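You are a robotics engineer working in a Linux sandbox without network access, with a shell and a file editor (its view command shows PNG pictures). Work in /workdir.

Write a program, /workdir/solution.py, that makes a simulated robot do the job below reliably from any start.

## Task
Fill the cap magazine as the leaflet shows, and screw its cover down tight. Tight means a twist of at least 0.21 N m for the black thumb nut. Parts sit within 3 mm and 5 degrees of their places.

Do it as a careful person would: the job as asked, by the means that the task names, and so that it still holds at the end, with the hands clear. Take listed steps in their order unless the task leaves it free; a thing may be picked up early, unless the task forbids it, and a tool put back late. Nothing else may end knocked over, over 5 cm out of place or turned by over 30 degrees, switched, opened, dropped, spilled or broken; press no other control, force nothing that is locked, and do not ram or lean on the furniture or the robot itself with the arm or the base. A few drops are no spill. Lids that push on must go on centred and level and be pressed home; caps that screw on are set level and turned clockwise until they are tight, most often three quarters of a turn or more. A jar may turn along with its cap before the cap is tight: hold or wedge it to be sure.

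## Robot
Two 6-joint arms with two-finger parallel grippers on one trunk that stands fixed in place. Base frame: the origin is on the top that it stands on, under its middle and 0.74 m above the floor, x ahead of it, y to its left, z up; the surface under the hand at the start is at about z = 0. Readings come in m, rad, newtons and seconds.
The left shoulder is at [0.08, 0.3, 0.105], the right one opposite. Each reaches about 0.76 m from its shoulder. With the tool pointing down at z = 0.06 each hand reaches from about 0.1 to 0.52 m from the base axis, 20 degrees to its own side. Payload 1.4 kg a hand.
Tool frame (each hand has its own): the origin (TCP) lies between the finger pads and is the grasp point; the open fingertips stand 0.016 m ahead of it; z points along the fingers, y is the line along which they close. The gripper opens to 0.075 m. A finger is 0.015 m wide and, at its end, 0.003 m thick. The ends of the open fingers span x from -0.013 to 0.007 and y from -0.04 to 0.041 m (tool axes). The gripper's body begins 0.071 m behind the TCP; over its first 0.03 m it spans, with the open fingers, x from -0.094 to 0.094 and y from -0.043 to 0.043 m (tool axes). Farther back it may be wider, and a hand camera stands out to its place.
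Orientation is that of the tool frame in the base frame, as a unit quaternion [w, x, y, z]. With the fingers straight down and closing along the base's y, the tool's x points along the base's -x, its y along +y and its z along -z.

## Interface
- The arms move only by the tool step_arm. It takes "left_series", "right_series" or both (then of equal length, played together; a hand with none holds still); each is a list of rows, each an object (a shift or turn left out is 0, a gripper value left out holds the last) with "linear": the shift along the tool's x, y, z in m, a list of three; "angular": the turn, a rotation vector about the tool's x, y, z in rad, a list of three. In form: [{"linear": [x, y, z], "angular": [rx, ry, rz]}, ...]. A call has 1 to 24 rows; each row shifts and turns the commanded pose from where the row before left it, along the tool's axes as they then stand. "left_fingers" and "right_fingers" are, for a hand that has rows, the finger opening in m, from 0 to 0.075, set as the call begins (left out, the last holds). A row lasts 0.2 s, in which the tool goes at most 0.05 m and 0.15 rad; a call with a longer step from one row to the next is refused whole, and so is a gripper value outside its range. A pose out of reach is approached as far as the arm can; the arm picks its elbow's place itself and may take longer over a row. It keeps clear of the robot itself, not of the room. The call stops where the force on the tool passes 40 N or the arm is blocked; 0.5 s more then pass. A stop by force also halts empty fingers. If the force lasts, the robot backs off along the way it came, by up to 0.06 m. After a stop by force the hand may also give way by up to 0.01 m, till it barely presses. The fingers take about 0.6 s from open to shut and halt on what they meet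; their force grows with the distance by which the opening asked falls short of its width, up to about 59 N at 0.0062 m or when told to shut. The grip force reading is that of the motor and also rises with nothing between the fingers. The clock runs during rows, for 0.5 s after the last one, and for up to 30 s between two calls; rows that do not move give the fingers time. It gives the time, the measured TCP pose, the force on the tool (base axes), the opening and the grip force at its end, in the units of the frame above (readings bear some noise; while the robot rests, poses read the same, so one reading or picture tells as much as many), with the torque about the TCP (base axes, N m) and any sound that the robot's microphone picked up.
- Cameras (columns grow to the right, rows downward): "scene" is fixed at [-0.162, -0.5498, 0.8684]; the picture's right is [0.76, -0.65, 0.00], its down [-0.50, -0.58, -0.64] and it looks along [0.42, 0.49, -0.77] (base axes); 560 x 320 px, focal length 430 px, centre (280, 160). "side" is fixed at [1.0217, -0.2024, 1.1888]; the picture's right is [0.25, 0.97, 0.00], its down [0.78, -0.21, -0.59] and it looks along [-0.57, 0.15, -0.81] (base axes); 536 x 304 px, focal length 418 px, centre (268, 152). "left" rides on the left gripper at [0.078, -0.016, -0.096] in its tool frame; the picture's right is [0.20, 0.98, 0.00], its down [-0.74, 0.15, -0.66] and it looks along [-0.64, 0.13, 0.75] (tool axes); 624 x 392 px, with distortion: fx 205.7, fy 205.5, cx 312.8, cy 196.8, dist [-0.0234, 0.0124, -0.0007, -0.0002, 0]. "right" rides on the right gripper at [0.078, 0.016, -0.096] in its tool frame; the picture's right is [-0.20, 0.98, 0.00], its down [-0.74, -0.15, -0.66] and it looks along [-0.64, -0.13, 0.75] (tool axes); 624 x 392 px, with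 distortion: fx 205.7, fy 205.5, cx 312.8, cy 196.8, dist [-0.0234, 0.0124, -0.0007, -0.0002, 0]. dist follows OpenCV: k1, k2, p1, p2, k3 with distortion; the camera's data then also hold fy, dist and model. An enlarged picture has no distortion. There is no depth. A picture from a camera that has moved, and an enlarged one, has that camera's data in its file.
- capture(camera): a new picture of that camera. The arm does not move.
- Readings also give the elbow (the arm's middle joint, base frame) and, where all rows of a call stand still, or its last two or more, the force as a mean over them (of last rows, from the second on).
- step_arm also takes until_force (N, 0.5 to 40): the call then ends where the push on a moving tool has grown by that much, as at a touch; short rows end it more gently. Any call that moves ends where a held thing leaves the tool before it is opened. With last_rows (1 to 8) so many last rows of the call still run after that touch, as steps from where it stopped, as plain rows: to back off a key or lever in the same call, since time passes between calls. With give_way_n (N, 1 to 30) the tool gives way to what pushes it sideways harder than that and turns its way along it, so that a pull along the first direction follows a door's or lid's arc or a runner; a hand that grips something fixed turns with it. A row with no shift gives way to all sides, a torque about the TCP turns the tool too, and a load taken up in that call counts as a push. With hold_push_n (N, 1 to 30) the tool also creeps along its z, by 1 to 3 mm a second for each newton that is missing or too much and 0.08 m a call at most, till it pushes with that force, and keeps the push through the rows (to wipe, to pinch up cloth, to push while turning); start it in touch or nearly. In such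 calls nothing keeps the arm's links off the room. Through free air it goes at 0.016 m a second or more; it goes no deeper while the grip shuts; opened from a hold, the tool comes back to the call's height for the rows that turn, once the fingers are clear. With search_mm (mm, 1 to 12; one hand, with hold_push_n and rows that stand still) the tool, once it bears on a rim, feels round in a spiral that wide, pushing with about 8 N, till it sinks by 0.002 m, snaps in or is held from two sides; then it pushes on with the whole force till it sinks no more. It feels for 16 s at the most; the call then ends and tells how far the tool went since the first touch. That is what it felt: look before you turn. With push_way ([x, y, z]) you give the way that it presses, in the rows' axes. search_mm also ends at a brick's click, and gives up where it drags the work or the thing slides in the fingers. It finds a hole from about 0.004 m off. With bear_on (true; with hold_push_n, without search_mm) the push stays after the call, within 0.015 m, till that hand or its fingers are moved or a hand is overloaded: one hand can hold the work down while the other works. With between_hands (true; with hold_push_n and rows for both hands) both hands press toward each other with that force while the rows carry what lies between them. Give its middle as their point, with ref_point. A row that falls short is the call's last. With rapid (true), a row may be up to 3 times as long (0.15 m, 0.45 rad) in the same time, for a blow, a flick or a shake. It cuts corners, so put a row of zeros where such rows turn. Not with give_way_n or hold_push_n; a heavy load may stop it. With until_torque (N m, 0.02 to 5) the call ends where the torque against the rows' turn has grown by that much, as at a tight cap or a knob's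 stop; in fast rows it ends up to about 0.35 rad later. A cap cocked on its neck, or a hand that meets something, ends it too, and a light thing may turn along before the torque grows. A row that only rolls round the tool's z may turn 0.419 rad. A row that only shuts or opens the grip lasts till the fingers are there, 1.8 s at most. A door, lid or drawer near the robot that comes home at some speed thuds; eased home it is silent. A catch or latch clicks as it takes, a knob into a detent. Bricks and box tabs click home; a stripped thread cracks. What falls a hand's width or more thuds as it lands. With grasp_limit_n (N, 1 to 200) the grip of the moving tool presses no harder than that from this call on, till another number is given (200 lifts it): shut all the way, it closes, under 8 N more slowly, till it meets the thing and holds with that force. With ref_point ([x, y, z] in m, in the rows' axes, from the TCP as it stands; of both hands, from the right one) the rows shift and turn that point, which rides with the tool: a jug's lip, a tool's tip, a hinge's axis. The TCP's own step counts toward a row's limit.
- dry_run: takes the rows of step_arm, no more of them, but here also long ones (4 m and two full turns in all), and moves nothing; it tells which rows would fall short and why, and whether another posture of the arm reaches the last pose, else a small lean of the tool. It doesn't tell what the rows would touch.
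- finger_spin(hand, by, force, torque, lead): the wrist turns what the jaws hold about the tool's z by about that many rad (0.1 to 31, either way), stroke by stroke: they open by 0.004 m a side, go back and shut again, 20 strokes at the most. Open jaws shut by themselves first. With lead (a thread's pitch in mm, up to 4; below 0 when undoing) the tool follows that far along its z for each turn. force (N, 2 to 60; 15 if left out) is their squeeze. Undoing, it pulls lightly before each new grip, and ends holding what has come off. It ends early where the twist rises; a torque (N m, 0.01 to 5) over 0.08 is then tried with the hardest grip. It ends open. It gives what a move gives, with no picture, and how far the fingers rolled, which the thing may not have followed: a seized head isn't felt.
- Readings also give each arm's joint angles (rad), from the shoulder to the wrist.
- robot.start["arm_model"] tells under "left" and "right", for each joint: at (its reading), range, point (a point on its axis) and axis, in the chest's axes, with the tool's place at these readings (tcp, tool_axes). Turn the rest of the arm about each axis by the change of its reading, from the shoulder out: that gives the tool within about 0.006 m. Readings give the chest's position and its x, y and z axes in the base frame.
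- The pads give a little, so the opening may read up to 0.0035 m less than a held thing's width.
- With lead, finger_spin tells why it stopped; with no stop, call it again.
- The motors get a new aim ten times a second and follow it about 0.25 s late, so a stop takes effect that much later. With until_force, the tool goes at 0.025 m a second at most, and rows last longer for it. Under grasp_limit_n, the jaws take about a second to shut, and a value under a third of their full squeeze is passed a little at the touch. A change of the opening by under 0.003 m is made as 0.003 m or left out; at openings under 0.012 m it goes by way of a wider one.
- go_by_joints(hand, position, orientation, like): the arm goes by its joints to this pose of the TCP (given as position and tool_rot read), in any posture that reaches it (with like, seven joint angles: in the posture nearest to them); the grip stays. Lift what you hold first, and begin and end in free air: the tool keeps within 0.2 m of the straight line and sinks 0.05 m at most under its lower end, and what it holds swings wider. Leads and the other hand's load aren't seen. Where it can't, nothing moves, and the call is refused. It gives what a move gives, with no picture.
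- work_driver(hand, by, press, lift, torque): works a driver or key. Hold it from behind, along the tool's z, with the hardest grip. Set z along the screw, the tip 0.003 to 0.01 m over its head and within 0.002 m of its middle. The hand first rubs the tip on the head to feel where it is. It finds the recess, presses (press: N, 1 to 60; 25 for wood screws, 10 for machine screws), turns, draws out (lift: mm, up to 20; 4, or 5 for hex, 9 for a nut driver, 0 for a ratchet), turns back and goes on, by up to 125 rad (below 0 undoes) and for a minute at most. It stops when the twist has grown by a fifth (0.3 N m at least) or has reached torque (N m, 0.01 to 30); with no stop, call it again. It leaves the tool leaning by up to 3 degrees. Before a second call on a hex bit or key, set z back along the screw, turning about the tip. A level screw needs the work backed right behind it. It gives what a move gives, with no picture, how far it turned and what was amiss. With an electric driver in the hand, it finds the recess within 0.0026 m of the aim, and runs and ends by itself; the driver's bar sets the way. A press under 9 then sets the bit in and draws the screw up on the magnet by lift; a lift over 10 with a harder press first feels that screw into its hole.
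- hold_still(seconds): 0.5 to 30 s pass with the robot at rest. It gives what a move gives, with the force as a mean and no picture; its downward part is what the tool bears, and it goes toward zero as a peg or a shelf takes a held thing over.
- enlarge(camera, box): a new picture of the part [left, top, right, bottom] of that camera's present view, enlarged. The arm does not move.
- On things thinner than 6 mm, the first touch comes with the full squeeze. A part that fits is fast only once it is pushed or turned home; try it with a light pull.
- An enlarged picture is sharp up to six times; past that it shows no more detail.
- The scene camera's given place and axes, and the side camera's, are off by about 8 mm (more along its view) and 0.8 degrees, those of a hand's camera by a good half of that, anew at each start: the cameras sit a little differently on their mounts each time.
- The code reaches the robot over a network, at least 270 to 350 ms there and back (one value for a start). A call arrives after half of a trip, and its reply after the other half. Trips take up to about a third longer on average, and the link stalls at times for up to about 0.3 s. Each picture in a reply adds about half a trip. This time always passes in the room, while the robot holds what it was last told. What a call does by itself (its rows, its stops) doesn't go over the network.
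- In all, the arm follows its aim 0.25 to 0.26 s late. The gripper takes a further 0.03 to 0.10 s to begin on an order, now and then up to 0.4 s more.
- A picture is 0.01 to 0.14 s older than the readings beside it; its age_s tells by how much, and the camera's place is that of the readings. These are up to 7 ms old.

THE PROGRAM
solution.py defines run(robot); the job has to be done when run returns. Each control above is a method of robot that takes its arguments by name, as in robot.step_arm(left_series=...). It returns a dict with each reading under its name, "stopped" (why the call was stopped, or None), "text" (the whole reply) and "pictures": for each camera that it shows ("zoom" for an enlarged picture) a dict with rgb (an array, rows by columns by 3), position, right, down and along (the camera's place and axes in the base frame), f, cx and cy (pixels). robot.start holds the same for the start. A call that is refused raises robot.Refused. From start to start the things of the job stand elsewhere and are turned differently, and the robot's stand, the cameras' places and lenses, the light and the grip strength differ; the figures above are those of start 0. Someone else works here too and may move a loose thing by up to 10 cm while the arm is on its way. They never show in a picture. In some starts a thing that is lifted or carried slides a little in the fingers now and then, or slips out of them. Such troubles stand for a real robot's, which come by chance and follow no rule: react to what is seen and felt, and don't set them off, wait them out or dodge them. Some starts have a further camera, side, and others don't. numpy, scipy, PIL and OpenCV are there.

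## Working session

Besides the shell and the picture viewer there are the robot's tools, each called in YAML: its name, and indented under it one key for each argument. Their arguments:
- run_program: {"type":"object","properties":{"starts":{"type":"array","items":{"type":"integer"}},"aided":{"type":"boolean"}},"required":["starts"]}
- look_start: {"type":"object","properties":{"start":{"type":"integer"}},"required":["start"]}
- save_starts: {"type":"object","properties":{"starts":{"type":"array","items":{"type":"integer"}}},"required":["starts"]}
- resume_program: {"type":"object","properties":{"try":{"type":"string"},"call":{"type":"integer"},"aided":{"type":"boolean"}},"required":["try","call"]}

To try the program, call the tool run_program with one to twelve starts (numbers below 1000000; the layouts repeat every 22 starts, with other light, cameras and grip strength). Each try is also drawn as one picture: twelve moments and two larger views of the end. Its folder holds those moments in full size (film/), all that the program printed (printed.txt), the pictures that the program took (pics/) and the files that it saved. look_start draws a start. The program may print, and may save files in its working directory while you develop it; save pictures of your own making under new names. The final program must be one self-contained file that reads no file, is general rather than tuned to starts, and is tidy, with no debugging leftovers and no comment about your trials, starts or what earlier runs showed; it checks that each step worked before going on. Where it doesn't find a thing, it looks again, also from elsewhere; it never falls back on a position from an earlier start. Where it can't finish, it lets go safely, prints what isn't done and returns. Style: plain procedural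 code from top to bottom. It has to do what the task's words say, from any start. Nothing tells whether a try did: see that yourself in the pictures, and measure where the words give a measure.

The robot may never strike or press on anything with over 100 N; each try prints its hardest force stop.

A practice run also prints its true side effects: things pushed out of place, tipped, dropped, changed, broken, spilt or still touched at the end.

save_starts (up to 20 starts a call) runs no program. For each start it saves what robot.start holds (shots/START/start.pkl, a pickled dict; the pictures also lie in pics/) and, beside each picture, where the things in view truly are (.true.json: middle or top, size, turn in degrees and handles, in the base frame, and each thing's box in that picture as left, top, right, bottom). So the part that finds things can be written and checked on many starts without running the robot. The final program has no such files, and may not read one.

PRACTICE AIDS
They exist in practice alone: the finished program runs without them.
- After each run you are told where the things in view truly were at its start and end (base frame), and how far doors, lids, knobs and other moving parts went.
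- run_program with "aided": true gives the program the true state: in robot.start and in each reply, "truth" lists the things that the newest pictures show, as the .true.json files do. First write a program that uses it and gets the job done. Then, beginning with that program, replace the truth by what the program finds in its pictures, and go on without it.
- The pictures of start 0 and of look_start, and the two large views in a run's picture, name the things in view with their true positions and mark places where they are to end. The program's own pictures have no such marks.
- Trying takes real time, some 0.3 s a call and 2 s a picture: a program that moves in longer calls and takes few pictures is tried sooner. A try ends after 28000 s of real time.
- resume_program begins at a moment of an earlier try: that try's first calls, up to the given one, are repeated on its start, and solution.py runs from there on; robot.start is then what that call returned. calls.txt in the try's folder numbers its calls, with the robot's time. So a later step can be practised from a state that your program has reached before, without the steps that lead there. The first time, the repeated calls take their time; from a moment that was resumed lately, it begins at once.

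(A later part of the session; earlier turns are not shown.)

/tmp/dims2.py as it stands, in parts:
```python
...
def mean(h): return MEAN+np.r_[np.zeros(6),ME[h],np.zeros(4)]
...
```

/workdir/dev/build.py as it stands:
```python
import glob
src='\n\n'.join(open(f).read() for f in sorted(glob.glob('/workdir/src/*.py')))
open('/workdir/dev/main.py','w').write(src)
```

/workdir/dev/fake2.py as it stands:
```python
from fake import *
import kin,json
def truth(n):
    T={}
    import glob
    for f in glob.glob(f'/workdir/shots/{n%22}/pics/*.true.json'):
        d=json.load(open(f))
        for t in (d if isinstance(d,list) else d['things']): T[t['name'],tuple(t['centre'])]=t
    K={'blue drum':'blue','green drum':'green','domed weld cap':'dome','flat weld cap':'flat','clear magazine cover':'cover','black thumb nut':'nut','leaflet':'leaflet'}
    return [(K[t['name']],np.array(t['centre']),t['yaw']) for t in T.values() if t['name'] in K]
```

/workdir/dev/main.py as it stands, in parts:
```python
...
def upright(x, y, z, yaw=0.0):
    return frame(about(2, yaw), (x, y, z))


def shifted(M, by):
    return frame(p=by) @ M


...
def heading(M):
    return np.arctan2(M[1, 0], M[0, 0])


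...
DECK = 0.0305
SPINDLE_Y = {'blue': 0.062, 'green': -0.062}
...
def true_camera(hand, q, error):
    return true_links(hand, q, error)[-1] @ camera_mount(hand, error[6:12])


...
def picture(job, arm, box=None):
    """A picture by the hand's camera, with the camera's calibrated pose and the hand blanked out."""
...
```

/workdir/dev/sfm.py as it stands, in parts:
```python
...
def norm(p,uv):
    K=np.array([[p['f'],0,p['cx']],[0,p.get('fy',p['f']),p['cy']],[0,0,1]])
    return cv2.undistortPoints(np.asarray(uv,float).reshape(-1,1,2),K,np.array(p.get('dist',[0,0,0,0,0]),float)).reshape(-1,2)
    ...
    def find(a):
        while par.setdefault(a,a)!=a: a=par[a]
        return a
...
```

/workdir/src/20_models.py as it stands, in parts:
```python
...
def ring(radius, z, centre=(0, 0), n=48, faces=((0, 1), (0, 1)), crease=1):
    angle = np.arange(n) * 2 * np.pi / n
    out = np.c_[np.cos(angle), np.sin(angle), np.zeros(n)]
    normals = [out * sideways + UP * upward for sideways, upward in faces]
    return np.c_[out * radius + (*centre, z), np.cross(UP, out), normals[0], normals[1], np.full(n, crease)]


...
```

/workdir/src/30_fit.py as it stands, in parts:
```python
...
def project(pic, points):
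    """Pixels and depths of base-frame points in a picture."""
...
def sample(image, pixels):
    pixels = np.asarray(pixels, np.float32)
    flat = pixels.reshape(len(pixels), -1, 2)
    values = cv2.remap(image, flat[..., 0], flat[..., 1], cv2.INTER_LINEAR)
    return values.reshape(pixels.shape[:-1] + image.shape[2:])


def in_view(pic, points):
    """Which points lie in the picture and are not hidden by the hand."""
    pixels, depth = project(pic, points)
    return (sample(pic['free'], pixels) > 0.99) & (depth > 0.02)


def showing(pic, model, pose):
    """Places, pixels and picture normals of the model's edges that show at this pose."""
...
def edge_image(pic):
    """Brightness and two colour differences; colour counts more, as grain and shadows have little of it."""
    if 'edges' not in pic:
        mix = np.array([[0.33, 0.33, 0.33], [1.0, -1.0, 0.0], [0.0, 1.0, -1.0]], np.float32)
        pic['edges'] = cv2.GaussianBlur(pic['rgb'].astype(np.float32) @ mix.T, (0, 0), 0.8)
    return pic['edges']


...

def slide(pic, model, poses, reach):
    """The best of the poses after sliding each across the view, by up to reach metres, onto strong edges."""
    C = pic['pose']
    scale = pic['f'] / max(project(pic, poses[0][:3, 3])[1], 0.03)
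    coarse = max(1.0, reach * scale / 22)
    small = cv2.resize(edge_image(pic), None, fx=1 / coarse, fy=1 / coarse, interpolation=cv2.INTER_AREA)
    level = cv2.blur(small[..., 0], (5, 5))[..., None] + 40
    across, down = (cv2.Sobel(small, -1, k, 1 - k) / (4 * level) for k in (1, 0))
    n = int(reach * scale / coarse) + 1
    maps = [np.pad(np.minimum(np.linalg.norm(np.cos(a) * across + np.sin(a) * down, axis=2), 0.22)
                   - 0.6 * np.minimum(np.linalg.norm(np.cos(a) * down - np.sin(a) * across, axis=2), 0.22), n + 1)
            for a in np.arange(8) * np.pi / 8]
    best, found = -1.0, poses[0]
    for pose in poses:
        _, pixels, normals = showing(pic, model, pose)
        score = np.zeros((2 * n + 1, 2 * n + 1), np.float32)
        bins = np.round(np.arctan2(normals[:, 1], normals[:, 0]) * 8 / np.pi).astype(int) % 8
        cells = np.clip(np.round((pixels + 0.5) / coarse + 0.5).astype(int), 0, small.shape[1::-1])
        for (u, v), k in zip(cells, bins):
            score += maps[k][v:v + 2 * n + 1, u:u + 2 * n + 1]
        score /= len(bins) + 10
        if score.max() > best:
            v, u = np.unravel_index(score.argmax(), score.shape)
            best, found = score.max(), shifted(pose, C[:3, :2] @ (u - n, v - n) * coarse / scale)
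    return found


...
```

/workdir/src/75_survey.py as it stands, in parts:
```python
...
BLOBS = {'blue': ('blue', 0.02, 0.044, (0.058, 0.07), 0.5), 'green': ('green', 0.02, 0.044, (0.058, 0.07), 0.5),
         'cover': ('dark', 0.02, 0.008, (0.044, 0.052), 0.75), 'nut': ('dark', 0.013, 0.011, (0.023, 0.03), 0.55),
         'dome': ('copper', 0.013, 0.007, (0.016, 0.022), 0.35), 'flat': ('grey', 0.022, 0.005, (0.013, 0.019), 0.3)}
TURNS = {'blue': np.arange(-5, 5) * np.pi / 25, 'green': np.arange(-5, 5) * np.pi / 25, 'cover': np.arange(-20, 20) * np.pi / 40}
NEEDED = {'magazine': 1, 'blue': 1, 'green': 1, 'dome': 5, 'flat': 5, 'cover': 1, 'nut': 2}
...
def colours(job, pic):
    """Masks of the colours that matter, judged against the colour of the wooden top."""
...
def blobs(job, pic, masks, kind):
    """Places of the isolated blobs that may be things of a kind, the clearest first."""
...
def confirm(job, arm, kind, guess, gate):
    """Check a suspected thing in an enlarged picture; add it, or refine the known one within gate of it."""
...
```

```bash
cd /workdir && cat > dev/ed.py <<'E'
def sub(f,a,b):
    f='/workdir/src/'+f;s=open(f).read();assert s.count(a)==1,(f,a,s.count(a));open(f,'w').write(s.replace(a,b))
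def redef(f,name,new):
    f='/workdir/src/'+f;s=open(f).read();a=s.index('def '+name+'(');b=s.find('\n\n\n',a);b=len(s) if b<0 else b
    open(f,'w').write(s[:a]+new.strip('\n')+(s[b:] if b<len(s) else '\n'))
E
python3 - <<'E'
import sys;sys.path.insert(0,'dev')
from ed import *
redef('30_fit.py','slide','''
def slide(pic, model, poses, reach):
    """The best of the poses after sliding each across the view, by up to reach metres, onto strong edges."""
    scale = pic['f'] / max(project(pic, poses[0][:3, 3])[1], 0.03)
    coarse = max(1.0, reach * scale / 22)
    n = int(reach * scale / coarse) + 1
    small = cv2.resize(edge_image(pic), None, fx=1 / coarse, fy=1 / coarse, interpolation=cv2.INTER_AREA)
    level = cv2.blur(small[..., 0], (5, 5)) + 40
    across, down = (cv2.Sobel(small, -1, k, 1 - k) for k in (1, 0))
    xx, xy, yy = ((a * b) @ np.ones(3, np.float32) / (4 * level) ** 2 for a, b in ((across, across), (across, down), (down, down)))
    steep = [np.sqrt(np.clip(c * c * xx + 2 * c * s * xy + s * s * yy, 0, 0.05)) for c, s in ring(1, 0, n=16)[:8, :2].tolist()]
    maps = [np.pad(steep[k] - 0.6 * steep[k - 4], n + 1) for k in range(8)]
    best, found = -1.0, poses[0]
    for pose in poses:
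        _, pixels, normals = showing(pic, model, pose)
        score = np.zeros((2 * n + 1, 2 * n + 1), np.float32)
        bins = np.round(np.arctan2(normals[:, 1], normals[:, 0]) * 8 / np.pi).astype(int) % 8
        cells = np.clip(np.round((pixels + 0.5) / coarse + 0.5).astype(int), 0, small.shape[1::-1])
        for (u, v), k in zip(cells.tolist(), bins.tolist()):
            score += maps[k][v:v + 2 * n + 1, u:u + 2 * n + 1]
        score /= len(bins) + 10
        if score.max() > best:
            v, u = np.unravel_index(score.argmax(), score.shape)
            best, found = score.max(), shifted(pose, pic['pose'][:3, :2] @ (u - n, v - n) * coarse / scale)
    return found
''')
sub('75_survey.py',"np.arange(-20, 20) * np.pi / 40","np.arange(-7, 8) * 0.05")
redef('75_survey.py','scan','''
def suspects(job, pic, kinds):
    """Kinds and rough poses, at the height of their blobs, of the things that a picture suggests."""
    masks = colours(job, pic)
    places = {kind: blobs(job, pic, masks, kind) for kind in kinds if kind in BLOBS}
    for blue, green in product(places.get('blue', []), places.get('green', [])):
        middle = (blue + green) / 2
        if 'magazine' in kinds and abs(norm(blue - green) - 0.124) < 0.025 and on_ring(pic, masks['wood'], middle, 0.035).mean() < 0.2:
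            yield 'magazine', upright(*middle, 0.02, np.arctan2(*(blue - green) * (-1, 1)))
    for kind, found in places.items():
        for place in found:
            bar = np.fft.fft(on_ring(pic, masks['dark'], place, 0.022))[-2] / 48
            if (kind != 'cover' or abs(bar) > 0.12) and (kind not in SPINDLE_Y or on_ring(pic, masks['wood'], place, 0.06).mean() > 0.4):
                yield kind, upright(*place, BLOBS[kind][1], np.angle(bar) / 2)


def scan(job, arm, kinds):
    """Take an overview picture from here and confirm the things of these kinds that it suggests."""
    pic = picture(job, arm)
    job.overviews.append(pic)
    for kind, blob in suspects(job, pic, kinds):
        camera = true_camera(arm.hand, pic['q'], arm.error)
        height = DECK if kind == 'magazine' else blob[2, 3]
        blob, eye = camera @ inv(pic['pose']) @ blob, camera[:3, 3]
        x, y, _ = eye + (blob[:3, 3] - eye) * (height - eye[2]) / (blob[2, 3] - eye[2])
        confirm(job, arm, kind, upright(x, y, DECK * (kind == 'magazine'), heading(blob)), 0.07 if NEEDED[kind] == 1 else 0.015)
''')
redef('75_survey.py','on_wood','''
def on_ring(pic, mask, place, radius):
    points = ring(radius, 0.02, place)[:, :3]
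    return sample(mask, project(pic, points)[0]) * in_view(pic, points)
''')
E
python3 dev/build.py; sed -i 's/k=2.5;/k=1.6;/' /tmp/b.py;  export OMP_NUM_THREADS=1 OPENBLAS_NUM_THREADS=1; timeout -s INT 200 python3 -u /tmp/b.py 3 8 10 13 2>&1 | cut -c1-900
```

```text
3 zooms [16] [-0.85  0.38] 4
3 zooms [304] [-0.86  0.38] 25
blue [-17  -1] 4; magazine [ 0.2839 -0.3009]; green [-16  -3] 1; cover [-20   0] 1; dome [-16  -2] 4; dome [-14  -3] 2; dome [-24   1] 4; dome [-15  -4] 2; dome [-20  -2] 2; flat [422 946] 2; flat [420 899] 1; flat [422 948] 1; dome [-18  -1] 3; dome [-28   4] 1; dome [-20  -1] 1; dome [-17  -1] 2; dome [191 268] 1; flat [ 47 510] 1; dome [-15   1] 1; dome [-17   2] 1; dome [-17   2] 1; flat [-21 594] 1; flat [-21 594] 1; nut [-16  -5] 2; flat [-18  -6] 2; flat [-17  -5] 2; flat [-17  -4] 1; flat [-17  -4] 1; nut [-15  -7] 2; flat [-19  -6] 2; flat [ 12 115] 1; flat [-18  -4] 1; flat [-12  -5] 2; flat [-16  -2] 1; flat [-12  -9] 1; flat [-15  -7] 1; leaflet [-109    3] 0; 
8 zooms [24] [-0.45  0.78] 5
8 zooms [281] [-0.45  0.78] 26
cover [-3  6] 2; blue [1 6] 2; green [ 3 -3] 4; magazine [0.3012 0.0996]; dome [1 1] 3; dome [8 3] 2; dome [8 5] 2; dome [ 1 -1] 3; flat [ 4 -6] 2; flat [-111  152] 1; flat [ 3 -7] 1; flat [ 31 279] 1; nut [6 1] 4; dome [-2  6] 2; dome [4 5] 1; dome [3 6] 1; flat [ 7 -2] 1; flat [ 7 -1] 1; flat [81 81] 1; flat [ 7 -2] 1; dome [1 5] 2; dome [2 5] 1; flat [121 413] 1; flat [ 77 391] 1; nut [7 3] 1; dome [-1  6] 1; dome [0 4] 2; flat [ 70 546] 1; flat [286 516] 1; dome [-4  4] 2; flat [239 771] 1; dome [0 4] 1; dome [188 -63] 1; flat [6 1] 2; flat [5 4] 2; flat [279 521] 1; flat [ 6 -2] 3; flat [ 5 -2] 1; flat [ 7 -3] 2; flat [8 0] 1; flat [80 46] 2; flat [-4  1] 1; dome [1 5] 1; dome [1 3] 1; dome [1 5] 1; flat [-92  -5]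 1; leaflet [-91  11] 0; 
10 zooms [21] [-0.5   0.73] 4
10 zooms [279] [-0.5   0.73] 24
magazine [0.2455 0.0441]; green [-10  -6] 4; cover [ 3 -9] 1; dome [ 3 -7] 2; dome [-2 -4] 4; flat [-4 -5] 4; flat [-10  -9] 1; nut [-6 -7] 4; dome [ 4 -6] 1; dome [ 4 -7] 2; dome [ 6 -6] 2; dome [ 5 -6] 1; flat [246 212] 1; flat [-14  61] 1; dome [ 2 -6] 1; flat [215 274] 1; dome [-2 -6] 1; dome [-3 -7] 1; dome [-1 -7] 1; flat [629 529] 2; flat [627 528] 1; nut [244 776] 1; dome [  1 -12] 2; dome [  2 -11] 2; dome [  1 -10] 1; dome [  0 -11] 2; dome [   8 -148] 1; nut [ -7 -13] 4; dome [ 72 -92] 1; flat [-11 -10] 2; flat [-12 -14] 1; flat [ -9 -11] 4; flat [-11  -4] 1; flat [-11 -10] 2; flat [64 60] 2; flat [-107  152] 1; flat [-133  -84] 1; leaflet [-97  -8] 0; 
13 zooms [22] [-0.84  0.38] 4
13 zooms [290] [-0.84  0.38] 24
blue [-4  1] 4; cover [-5  3] 4; magazine [ 0.2966 -0.2985]; green [-4  1] 2; dome [-2  2] 4; dome [-3  1] 4; dome [-2  2] 3; flat [196 247] 1; flat [194 225] 1; dome [-4  0] 4; flat [-4 -4] 2; flat [-5  9] 1; flat [-5  8] 1; dome [-4  1] 1; dome [-5  0] 4; dome [-5  2] 2; dome [-2 -1] 1; flat [-53 332] 1; flat [242 310] 1; dome [-4  2] 1; nut [-264  891] 1; flat [-4 -2] 1; flat [-5 -2] 1; dome [-3  3] 1; dome [-7 -7] 1; flat [ 63 -12] 2; flat [-5  1] 2; flat [-6 -1] 2; flat [191 -57] 2; flat [195 -52] 1; nut [-4  0] 2; dome [-3  1] 1; flat [-4  0] 1; flat [-6 -1] 1; flat [-2  0] 1; nut [ -43 -169] 1; nut [  -5 -170] 1; flat [-7  2] 1; flat [ -95 -176] 1; flat [ -95 -176] 1; flat [-7  2] 1; nut [240 318] 1; dome [-5 -1] 1; flat [-6  2] 1; dome [ 170 -143] 1; dome [ 186 -142] 1; leaflet [-98  -3] 0; 
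```

View /tmp/m.png

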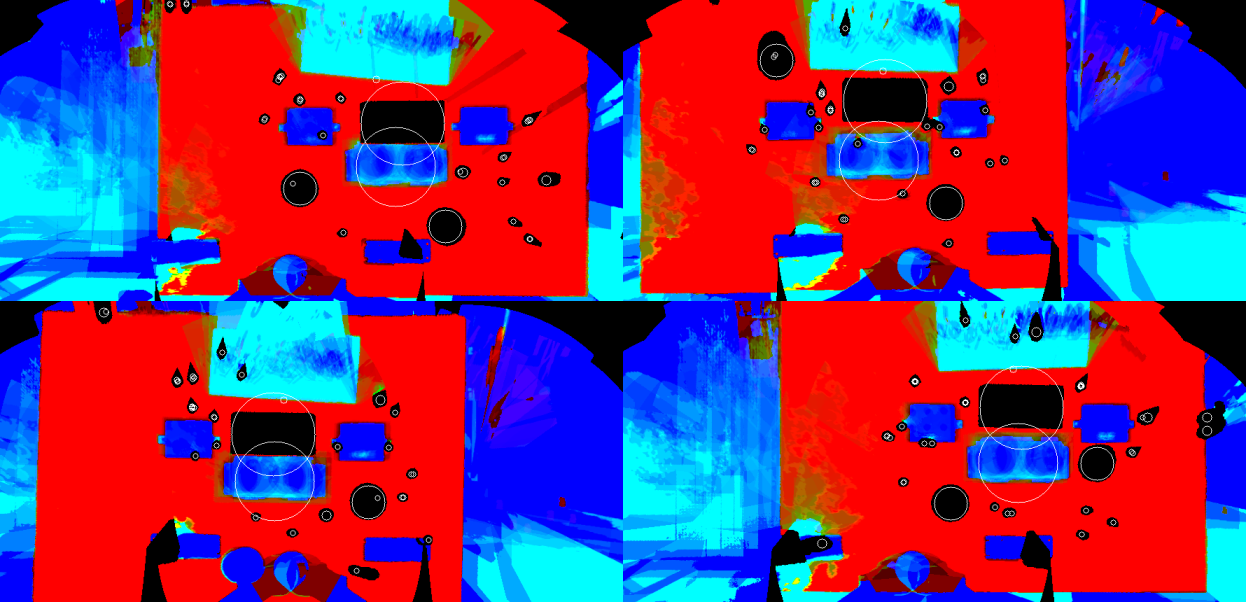

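```bash
cd /workdir && ls && ls src dev && wc -l src/*.py && cat src/00_head.py src/10_kin.py src/20_models.py
```

```text
dev
pics
runs
shots
solution.py
src
start0
dev:
__pycache__
bot.py
build.py
ed.py
errm.py
fake.py
fake2.py
kin.py
main.py
mont.py
sfm.py
vis.py

src:
00_head.py
10_kin.py
20_models.py
30_fit.py
40_calibrate.py
50_space.py
60_move.py
70_look.py
75_survey.py
90_run.py
    9 src/00_head.py
  128 src/10_kin.py
   96 src/20_models.py
  119 src/30_fit.py
  100 src/40_calibrate.py
  128 src/50_space.py
   72 src/60_move.py
  100 src/70_look.py
  160 src/75_survey.py
   14 src/90_run.py
  926 total
"""Fill the cap magazine: two drums, five domed caps, five flat caps, the cover and two thumb nuts."""
from itertools import accumulate, product
from types import SimpleNamespace

import cv2
import numpy as np
from numpy.linalg import inv, norm
from scipy.sparse.csgraph import dijkstra
from scipy.spatial.transform import Rotation
# ---------------------------------------------------------------- frames and arm kinematics

SIDE = {'left': 1, 'right': -1}
OTHER = {'left': 'right', 'right': 'left'}
LOW = np.array([-2.5, -1.53, 0.40, -1.535, -1.53, -2.05])
HIGH = np.array([2.5, 2.05, 3.05, 1.535, 1.53, 2.05])
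DOWN = np.diag([-1.0, 1.0, -1.0])
UP = np.array([0.0, 0.0, 1.0])
OPEN = 0.075


def unit(v):
    return v / (np.linalg.norm(v, axis=-1, keepdims=True) + 1e-12)


def turn(vector):
    return Rotation.from_rotvec(vector).as_matrix()


def about(axis, angle):
    """Rotation matrices about a coordinate axis, for an angle or an array of angles."""
    angle = np.asarray(angle, float)
    i, j = (axis + 1) % 3, (axis + 2) % 3
    R = np.zeros(angle.shape + (3, 3))
    R[..., axis, axis] = 1
    R[..., i, i] = R[..., j, j] = np.cos(angle)
    R[..., j, i] = np.sin(angle)
    R[..., i, j] = -R[..., j, i]
    return R


def frame(R=np.eye(3), p=(0, 0, 0)):
    R, p = np.asarray(R, float), np.asarray(p, float)
    M = np.zeros(np.broadcast_shapes(R.shape[:-2], p.shape[:-1]) + (4, 4))
    M[..., :3, :3], M[..., :3, 3], M[..., 3, 3] = R, p, 1
    return M


def upright(x, y, z, yaw=0.0):
    return frame(about(2, yaw), (x, y, z))


def shifted(M, by):
    return frame(p=by) @ M


def nudged(M, step):
    """M shifted by step[:3] and turned by step[3:] about its own origin, both in base axes."""
    return frame(turn(step[3:]) @ M[:3, :3], M[:3, 3] + step[:3])


def gap(A, B):
    """The step that takes frame A to frame B."""
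    R = B[..., :3, :3] @ np.swapaxes(A[..., :3, :3], -1, -2)
    return np.concatenate([B[..., :3, 3] - A[..., :3, 3], Rotation.from_matrix(R).as_rotvec()], -1)


def carry(M, points):
    return np.asarray(points, float) @ np.swapaxes(M[..., :3, :3], -1, -2) + M[..., None, :3, 3]


def heading(M):
    return np.arctan2(M[1, 0], M[0, 0])


def lean(M):
    return np.arccos(np.clip(M[2, 2], -1, 1))


def wrap(angle, period=2 * np.pi):
    return (angle + period / 2) % period - period / 2


def shoulder(hand):
    return np.array([0.06, 0.3 * SIDE[hand], 0.105])


def links(hand, q):
    """Frames of the six links and, last, of the tool."""
    chain = [frame(about(2, q[..., 0]), shoulder(hand)),
             frame(about(1, q[..., 1]), (0.02, 0, 0)),
             frame(about(1, q[..., 2] - np.pi / 2), (0, 0, 0.264)),
             frame(about(1, q[..., 3] - np.pi / 2), (0.245, 0, 0.06)),
             frame(about(0, q[..., 4]), (0, 0, -0.074)),
             frame(about(2, q[..., 5])),
             frame(DOWN, (-0.044, 0, -0.1663))]
    return list(accumulate(chain, np.matmul))


def tool_at(hand, q):
    return links(hand, q)[-1]


def joints_for(hand, M):
    """Joint angles that put the tool at M; NaN where it is out of reach."""
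    R = M[..., :3, :3]
    wrist = M[..., :3, 3] - R @ [0.044, 0, 0.1663] - shoulder(hand)
    swing = np.arctan2(wrist[..., 1], wrist[..., 0])
    A = about(2, -swing) @ R @ DOWN
    pitch = np.arctan2(A[..., 0, 2], A[..., 2, 2])
    x = np.hypot(wrist[..., 0], wrist[..., 1]) - 0.02 + 0.074 * np.sin(pitch)
    z = wrist[..., 2] + 0.074 * np.cos(pitch)
    upper, fore = 0.264, np.hypot(0.245, 0.06)
    cosine = (x * x + z * z - upper ** 2 - fore ** 2) / (2 * upper * fore)
    bend = np.arccos(np.where(np.abs(cosine) <= 1, cosine, np.nan))
    lift = np.arctan2(x, z) - np.arctan2(fore * np.sin(bend), upper + fore * np.cos(bend))
    elbow = bend + np.arctan2(0.06, 0.245)
    return np.stack([swing, lift, elbow, pitch - lift - elbow + np.pi,
                     np.arcsin(np.clip(-A[..., 1, 2], -1, 1)), np.arctan2(A[..., 1, 0], A[..., 1, 1])], -1)


def weight_torques(hand, q):
    """Rough torques that the arm's own weight puts on its joints."""
    F = links(hand, q)
    masses = [(1, (0, 0, 0.13), 1.5), (2, (0.12, 0, 0.05), 1.0), (3, (0, 0, -0.05), 0.5), (5, (0, 0, -0.055), 1.1)]
    torques = np.zeros(np.shape(q))
    for link, centre, mass in masses:
        at = carry(F[link], [centre])[..., 0, :]
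        for j, axis in enumerate([2, 1, 1, 1, 0, 2][:link + 1]):
            arm, along = at - F[j][..., :3, 3], F[j][..., :3, axis]
            torques[..., j] += 9.81 * mass * (arm[..., 0] * along[..., 1] - arm[..., 1] * along[..., 0])
    return torques


def camera_mount(hand, error=np.zeros(6)):
    s = SIDE[hand]
    axes = [[0.2022 * s, 0.9793, 0], [-0.7385, 0.1525 * s, -0.6568], [-0.6432, 0.1328 * s, 0.7541]]
    return nudged(frame(Rotation.from_matrix(np.transpose(axes)).as_matrix(), (0.0783, -0.0162 * s, -0.0965)), error)
# ---------------------------------------------------------------- edge models of the things
# A model is an array of edge points: place, tangent, the normals of the two faces that meet there, and
# whether the edge shows as a crease (1) or only where it forms the outline (0).

def ring(radius, z, centre=(0, 0), n=48, faces=((0, 1), (0, 1)), crease=1):
    angle = np.arange(n) * 2 * np.pi / n
    out = np.c_[np.cos(angle), np.sin(angle), np.zeros(n)]
    normals = [out * sideways + UP * upward for sideways, upward in faces]
    return np.c_[out * radius + (*centre, z), np.cross(UP, out), normals[0], normals[1], np.full(n, crease)]


def revolved(profile, creases, n=64, pitch=0.0011):
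    """A convex body of revolution from (radius, height) pairs that run from the foot upward."""
    profile = np.array(profile, float)
    steps = np.diff(profile, axis=0)
    normals = [(0, -1)] + [tuple(unit(np.array([dz, -dr]))) for dr, dz in steps] + [(0, 1)]
    parts = [ring(r, z, n=n, faces=normals[k:k + 2], crease=int(k in creases)) for k, (r, z) in enumerate(profile)]
    for (r, z), (dr, dz), normal in zip(profile, steps, normals[1:]):
        count = int(np.hypot(dr, dz) / pitch)
        for share in (np.arange(count) + 0.5) / max(count, 1):
            side = ring(r + share * dr, z + share * dz, n=n, faces=(normal, normal), crease=0)
            side[:, 3:6] = unit(unit(side[:, :3] * (1, 1, 0)) * dr + UP * dz)
            side[:, 6:9] = side[:, 6:9] @ about(2, np.pi / n)
            side[:, 9:12] = side[:, 9:12] @ about(2, -np.pi / n)
            parts.append(side)
    return np.vstack(parts)


def segment(a, b, pitch, faces=(UP, UP), crease=1):
    a, b = np.array(a, float), np.array(b, float)
    n = max(2, int(np.linalg.norm(b - a) / pitch))
    places = a + np.outer((np.arange(n) + 0.5) / n, b - a)
    return np.c_[places, np.tile(np.r_[unit(b - a), faces[0], faces[1], crease], (n, 1))]


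def block(centre, half, pitch, rounding=0.0):
    """The outline edges of a box whose edges are rounded."""
    parts = []
    for along in range(3):
        i, j = (along + 1) % 3, (along + 2) % 3
        for a, b in product((1, -1), repeat=2):
            first, second, run = np.eye(3)[i] * a, np.eye(3)[j] * b, np.eye(3)[along] * (half[along] - rounding)
            core = centre + first * (half[i] - rounding) + second * (half[j] - rounding)
            facets = [first * np.cos(t) + second * np.sin(t) for t in np.linspace(0, np.pi / 2, 5)]
            for one, two in zip(facets, facets[1:]):
                middle = core + rounding * unit(one + two)
                parts.append(segment(middle - run, middle + run, pitch, (one, two), 0))
    return np.vstack(parts)


def rectangle(half_x, half_y, z, pitch, trim):
    return np.vstack([segment((s * half_x, trim - half_y, z), (s * half_x, half_y - trim, z), pitch) for s in (1, -1)]
                     + [segment((trim - half_x, s * half_y, z), (half_x - trim, s * half_y, z), pitch) for s in (1, -1)])


def moved(model, x=0.0, y=0.0, z=0.0):
    return model + np.r_[x, y, z, np.zeros(10)]


def finger_model(opening):
    tip, kink, root = np.array([(6.1, 2.85, 15.3), (6.4, 7.6, -12.3), (6.6, 19.0, -40.0)]) * 1e-3
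    front, heel, back = np.array([(5.85, 0.1, 15.2), (-6.0, 0.0, 14.0), (-33.9, 0.95, -18.0)]) * 1e-3
    outer, inner = [(1, 0, -1)] * 2, [(0, -1, 0)] * 2
    finger = moved(np.vstack([segment(tip, kink, 0.002, outer), segment(kink, root, 0.002, outer),
                              segment(tip, front, 0.0007, outer), segment(front, heel, 0.0015, inner),
                              segment(heel, back, 0.003, inner)]), y=opening / 2)
    return np.vstack([finger, finger * np.r_[(1, -1, 1) * 4, 1]])


DECK = 0.0305
SPINDLE_Y = {'blue': 0.062, 'green': -0.062}
HUB_TOP, STUD_TOP, DRUM_TOP, POCKET_DEPTH, PLATE = 0.030, 0.0413, 0.0137, 0.008, 0.004
POCKETS = 0.034 * about(2, np.arange(5) * 2 * np.pi / 5)[:, :, 0]
LEAFLET_SLOPE = 0.5

DISC = ring(0.05, 0, n=90)
SPINDLE = revolved([(0.007, 0), (0.007, 0.029), (0.006, HUB_TOP)], (0, 1, 2), 24, 0.003)
STUD = revolved([(0.0039, HUB_TOP), (0.0039, 0.0404), (0.003, STUD_TOP)], (2,), 16, 0.002)
DRUM = np.vstack([revolved([(0.048, 0), (0.048, DRUM_TOP)], (0, 1), 80, 0.003),
                  revolved([(0.012, DRUM_TOP), (0.012, HUB_TOP)], (1,), 32, 0.003), ring(0.0073, HUB_TOP, n=16)]
                 + [ring(0.0093, DRUM_TOP, pocket[:2], 24) for pocket in POCKETS])
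ARC = np.linspace(0, 1.48, 10)
MODELS = {
    'magazine': np.vstack([moved(part, y=y) for part in (DISC, SPINDLE, STUD) for y in SPINDLE_Y.values()]),
    'blue': DRUM,
    'green': DRUM,
    'dome': revolved([(0.008, 0), *zip(0.008 * np.cos(ARC), 0.0145 + 0.0083 * np.sin(ARC))], (0,)),
    'flat': revolved([(0.008, 0), (0.008, 0.0198), (0.0059, 0.0228)], (0, 1, 2), 48),
    'nut': np.vstack([revolved([(0.0143, 0.005), (0.0143, 0.015)], (0, 1)), ring(0.0041, 0.015, n=20)]),
    'cover': np.vstack([rectangle(0.052, 0.115, PLATE, 0.004, 0.008),
                        block(np.array([0, 0, 0.014]), np.array([0.029, 0.0075, 0.012]), 0.002, 0.0015)]
                       + [ring(0.0044, PLATE, (0, y), 20) for y in SPINDLE_Y.values()]),
}
RADIUS = {'magazine': 0.115, 'blue': 0.048, 'green': 0.048, 'dome': 0.008, 'flat': 0.008, 'nut': 0.015, 'cover': 0.12}
HEIGHT = {'magazine': 0.04, 'blue': 0.03, 'green': 0.03, 'dome': 0.023, 'flat': 0.023, 'nut': 0.015, 'cover': 0.026}
OBLONG = ('magazine', 'cover')
```

```bash
cd /workdir && cat src/30_fit.py src/40_calibrate.py
```

```text
# ---------------------------------------------------------------- pictures and model fitting

def project(pic, points):
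    """Pixels and depths of base-frame points in a picture."""
    C = pic['pose']
    Y = (np.asarray(points, float) - C[:3, 3]) @ C[:3, :3]
    depth = Y[..., 2]
    x, y = (np.clip(Y[..., k] / np.maximum(depth, 1e-4), -4, 4) for k in (0, 1))
    if 'dist' in pic:
        k1, k2, p1, p2, _ = pic['dist']
        r = x * x + y * y
        gain = 1 + k1 * r + k2 * r * r
        x, y = x * gain + 2 * p1 * x * y + p2 * (r + 2 * x * x), y * gain + p1 * (r + 2 * y * y) + 2 * p2 * x * y
    return np.stack([pic['f'] * x + pic['cx'] - 0.5, pic.get('fy', pic['f']) * y + pic['cy'] - 0.5], -1), depth


def sample(image, pixels):
    pixels = np.asarray(pixels, np.float32)
    flat = pixels.reshape(len(pixels), -1, 2)
    values = cv2.remap(image, flat[..., 0], flat[..., 1], cv2.INTER_LINEAR)
    return values.reshape(pixels.shape[:-1] + image.shape[2:])


def in_view(pic, points):
    """Which points lie in the picture and are not hidden by the hand."""
    pixels, depth = project(pic, points)
    return (sample(pic['free'], pixels) > 0.99) & (depth > 0.02)


def showing(pic, model, pose):
    """Places, pixels and picture normals of the model's edges that show at this pose."""
    eye = carry(inv(pose), [pic['pose'][:3, 3]])[0]
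    first, second = (np.sum(model[:, k:k + 3] * (eye - model[:, :3]), 1) > 0 for k in (6, 9))
    edges = model[(first != second) | (first & (model[:, 12] > 0))]
    if len(edges):
        edges = edges[in_view(pic, carry(pose, edges[:, :3]))]
    pixels = project(pic, carry(pose, edges[:, :3]))[0]
    along = unit(project(pic, carry(pose, edges[:, :3] + 1e-4 * edges[:, 3:6]))[0] - pixels)
    return edges[:, :3], pixels, along[:, ::-1] * (1, -1)


def edge_image(pic):
    """Brightness and two colour differences; colour counts more, as grain and shadows have little of it."""
    if 'edges' not in pic:
        mix = np.array([[0.33, 0.33, 0.33], [1.0, -1.0, 0.0], [0.0, 1.0, -1.0]], np.float32)
        pic['edges'] = cv2.GaussianBlur(pic['rgb'].astype(np.float32) @ mix.T, (0, 0), 0.8)
    return pic['edges']


def nearest_edges(pic, pixels, normals, reach):
    """For each pixel the offset along its normal to the best edge within reach, and that edge's strength."""
    step = 0.5
    offsets = np.arange(-reach - 1.5, reach + 1.51, step)
    line = pixels[:, None] + offsets[:, None] * normals[:, None]
    tangents = normals[:, None, ::-1] * (1, -1)
    profile = sum(sample(edge_image(pic), line + k * tangents) for k in (-1.5, 0, 1.5)) / 3
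    slope = np.linalg.norm(profile[:, 4:] - profile[:, :-4], axis=2) / (profile[..., 0].mean(1, keepdims=True) + 40)
    middle, offsets = slope[:, 1:-1], offsets[3:-3]
    peaks = middle * ((middle >= slope[:, :-2]) & (middle > slope[:, 2:]))
    best = np.argmax(np.minimum(peaks, 0.2 + 0.1 * peaks) * np.exp(-0.7 * (offsets / reach) ** 2), 1)
    rows = np.arange(len(best))
    before, top, after = (slope[rows, best + k] for k in range(3))
    fine = np.clip(0.5 * (before - after) / np.minimum(before - 2 * top + after, -1e-6), -0.5, 0.5)
    return offsets[best] + step * fine, peaks[rows, best]


def slide(pic, model, poses, reach):
    """The best of the poses after sliding each across the view, by up to reach metres, onto strong edges."""
    scale = pic['f'] / max(project(pic, poses[0][:3, 3])[1], 0.03)
    coarse = max(1.0, reach * scale / 22)
    n = int(reach * scale / coarse) + 1
    small = cv2.resize(edge_image(pic), None, fx=1 / coarse, fy=1 / coarse, interpolation=cv2.INTER_AREA)
    level = cv2.blur(small[..., 0], (5, 5)) + 40
    across, down = (cv2.Sobel(small, -1, k, 1 - k) for k in (1, 0))
    xx, xy, yy = ((a * b) @ np.ones(3, np.float32) / (4 * level) ** 2 for a, b in ((across, across), (across, down), (down, down)))
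    steep = [np.sqrt(np.clip(c * c * xx + 2 * c * s * xy + s * s * yy, 0, 0.05)) for c, s in ring(1, 0, n=16)[:8, :2].tolist()]
    maps = [np.pad(steep[k] - 0.6 * steep[k - 4], n + 1) for k in range(8)]
    best, found = -1.0, poses[0]
    for pose in poses:
        _, pixels, normals = showing(pic, model, pose)
        score = np.zeros((2 * n + 1, 2 * n + 1), np.float32)
        bins = np.round(np.arctan2(normals[:, 1], normals[:, 0]) * 8 / np.pi).astype(int) % 8
        cells = np.clip(np.round((pixels + 0.5) / coarse + 0.5).astype(int), 0, small.shape[1::-1])
        for (u, v), k in zip(cells.tolist(), bins.tolist()):
            score += maps[k][v:v + 2 * n + 1, u:u + 2 * n + 1]
        score /= len(bins) + 10
        if score.max() > best:
            v, u = np.unravel_index(score.argmax(), score.shape)
            best, found = score.max(), shifted(pose, pic['pose'][:3, :2] @ (u - n, v - n) * coarse / scale)
    return found


def fit(pic, model, pose, spread, reaches=(6, 4, 3, 2, 2), centre=None):
    """Fit a model's pose to a picture's edges. spread gives how far, per axis, the pose may be off centre.

    Returns the pose, the information matrix of the edges alone and the share of edge points that match.
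    """
    centre = pose if centre is None else centre
    prior = np.diag(1 / np.square(spread))
    information, share = np.zeros((6, 6)), 0.0
    for reach in reaches:
        places, pixels, normals = showing(pic, model, pose)
        if len(places) < 20:
            return pose, information, 0.0
        offsets, strength = nearest_edges(pic, pixels, normals, reach)
        targets = pixels + offsets[:, None] * normals
        trust = np.clip((strength - 0.025) / 0.08, 0, 1) * min(1.0, 60 / len(places))
        for width in (max(0.7, reach * 0.7), max(0.6, reach * 0.35), max(0.5, reach * 0.2)):
            points = carry(pose, places)
            now = project(pic, points)[0]
            miss = np.sum((targets - now) * normals, 1)
            slope = np.stack([np.sum((project(pic, points + 1e-5 * axis)[0] - now) * normals, 1) / 1e-5
                              for axis in np.eye(3)], 1)
            J = np.c_[slope, np.cross(points - pose[:3, 3], slope)]
            weight = trust / (1 + (miss / width) ** 2) ** 2 / width ** 2
            information = J.T @ (J * weight[:, None])
            pose = nudged(pose, np.linalg.solve(information + prior, J.T @ (weight * miss) + prior @ gap(pose, centre)))
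        share = np.mean((np.abs(miss) < 1.2) & (strength > 0.04))
    return pose, information, share
# ---------------------------------------------------------------- calibration
# An arm's error holds six joint offsets, the shift and turn of its camera, the sag of four joints per N m, and the
# shift and tilt of its base. It is estimated together with the places of the things from all sightings so far.

ERROR_MEAN = np.r_[np.zeros(12), 0.001, 0.002, 0.005, 0.01, np.zeros(5)]
ERROR_SPREAD = np.r_[[0.04] * 6, [0.004] * 3, [0.005] * 3, 0.002, 0.002, 0.004, 0.006, [0.007] * 3, 0.005, 0.005]
STANDING = np.array([1.0, 1.0, 2e-4, 1e-4, 1e-4, 10.0])


def base_error(hand, error):
    return frame(turn([*error[19:21], 0]), shoulder(hand) + error[16:19]) @ frame(p=-shoulder(hand))


def joint_error(hand, q, error):
    return error[:6] + weight_torques(hand, q) * np.r_[0, error[12:16], 0]


def true_links(hand, q, error):
    base = base_error(hand, error)
    return [base @ link for link in links(hand, q + joint_error(hand, q, error))]


def true_camera(hand, q, error):
    return true_links(hand, q, error)[-1] @ camera_mount(hand, error[6:12])


def tool_pose(arm):
    return true_links(arm.hand, arm.q, arm.error)[-1]


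def readings_for(arm, M):
    """The joint readings at which the tool truly lies at M."""
    q = joints_for(arm.hand, inv(base_error(arm.hand, arm.error)) @ M)
    return q - joint_error(arm.hand, q - arm.error[:6], arm.error)


def new_thing(kind, pose):
    """A thing that stands upright at a pose; spin is the way that a round thing was last seen to be turned."""
    place = upright(*pose[:3, 3], heading(pose) if kind in (*OBLONG, 'leaflet') else 0)
    return SimpleNamespace(kind=kind, pose=place, centre=place, spin=heading(pose), loose=kind not in ('magazine', 'leaflet'))


def play_of(pic, pose):
    """Covariance of a sighting that the play in the arm's joints accounts for."""
    lever = np.eye(6)
    lever[:3, 3:] = np.cross(np.eye(3), pose[:3, 3] - pic['pose'][:3, 3]).T
    swing = 0.0017 * np.r_[np.cross(UP, pose[:3, 3] - shoulder(pic['hand'])), UP]
    return lever @ np.diag(np.square([0.0004] * 3 + [0.002] * 3)) @ lever.T + np.outer(swing, swing)


def scatter_of(information):
    return inv(information + np.diag([100.0] * 3 + [0.01] * 3))


def add_sighting(job, pic, thing, pose, information):
    """Keep where a thing lay relative to the camera; a thing of None stands for the hand's own fingers."""
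    play = np.diag(np.square([0.0002] * 3 + [0.002] * 3)) if thing is None else play_of(pic, pose)
    if thing is not None and thing.kind not in OBLONG:
        pose, play = pose @ upright(0, 0, 0, -heading(pose)), play + np.diag([0, 0, 0, 0, 0, 1])
    weight = np.linalg.cholesky(inv(scatter_of(information) + play)).T
    job.sightings.append(SimpleNamespace(hand=pic['hand'], q=pic['q'], thing=thing, weight=weight,
                                         seen=inv(pic['pose']) @ pose))


def misses(hand, sightings, error):
    on_hand = np.array([s.thing is None for s in sightings])[:, None, None]
    cameras = np.where(on_hand, camera_mount(hand, error[6:12]), true_camera(hand, np.array([s.q for s in sightings]), error))
    places = np.array([np.eye(4) if s.thing is None else s.thing.pose for s in sightings])
    return gap(places, cameras @ np.array([s.seen for s in sightings]))


def adjust(job, tolerances=(1000, 100, 15)):
    """Robust least squares over both arms' errors and the places of all things that were sighted."""
    things = list({id(s.thing): s.thing for s in job.sightings if s.thing is not None}.values())
    n = len(ERROR_MEAN)
    column = {id(thing): 2 * n + 6 * k for k, thing in enumerate(things)}
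    prior = 1 / np.square(np.concatenate([ERROR_SPREAD] * 2 + [STANDING] * len(things)))
    for tolerance in tolerances:
        H = np.diag(prior)
        b = prior * np.concatenate([ERROR_MEAN - arm.error for arm in job.arms] + [gap(t.pose, t.centre) for t in things])
        for k, arm in enumerate(job.arms):
            own = [s for s in job.sightings if s.hand == arm.hand]
            if not own:
                continue
            miss = misses(arm.hand, own, arm.error)
            slopes = np.stack([(misses(arm.hand, own, arm.error + 1e-6 * d) - miss) / 1e-6 for d in np.eye(n)], 2)
            for s, off, slope in zip(own, miss, slopes):
                index = np.arange(k * n, k * n + n)
                if s.thing is not None:
                    index, slope = np.r_[index, column[id(s.thing)] + np.arange(6)], np.c_[slope, -np.eye(6)]
                A, r = s.weight @ slope, s.weight @ off
                trust = 1 / (1 + r @ r / tolerance)
                H[np.ix_(index, index)] += trust * A.T @ A
                b[index] -= trust * A.T @ r
        step = np.linalg.solve(H, b)
        for k, arm in enumerate(job.arms):
            arm.error = arm.error + step[k * n:k * n + n]
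        for thing in things:
            thing.pose = nudged(thing.pose, step[column[id(thing)]:][:6])
            thing.centre = upright(*thing.pose[:2, 3], thing.centre[2, 3], heading(thing.pose))
```

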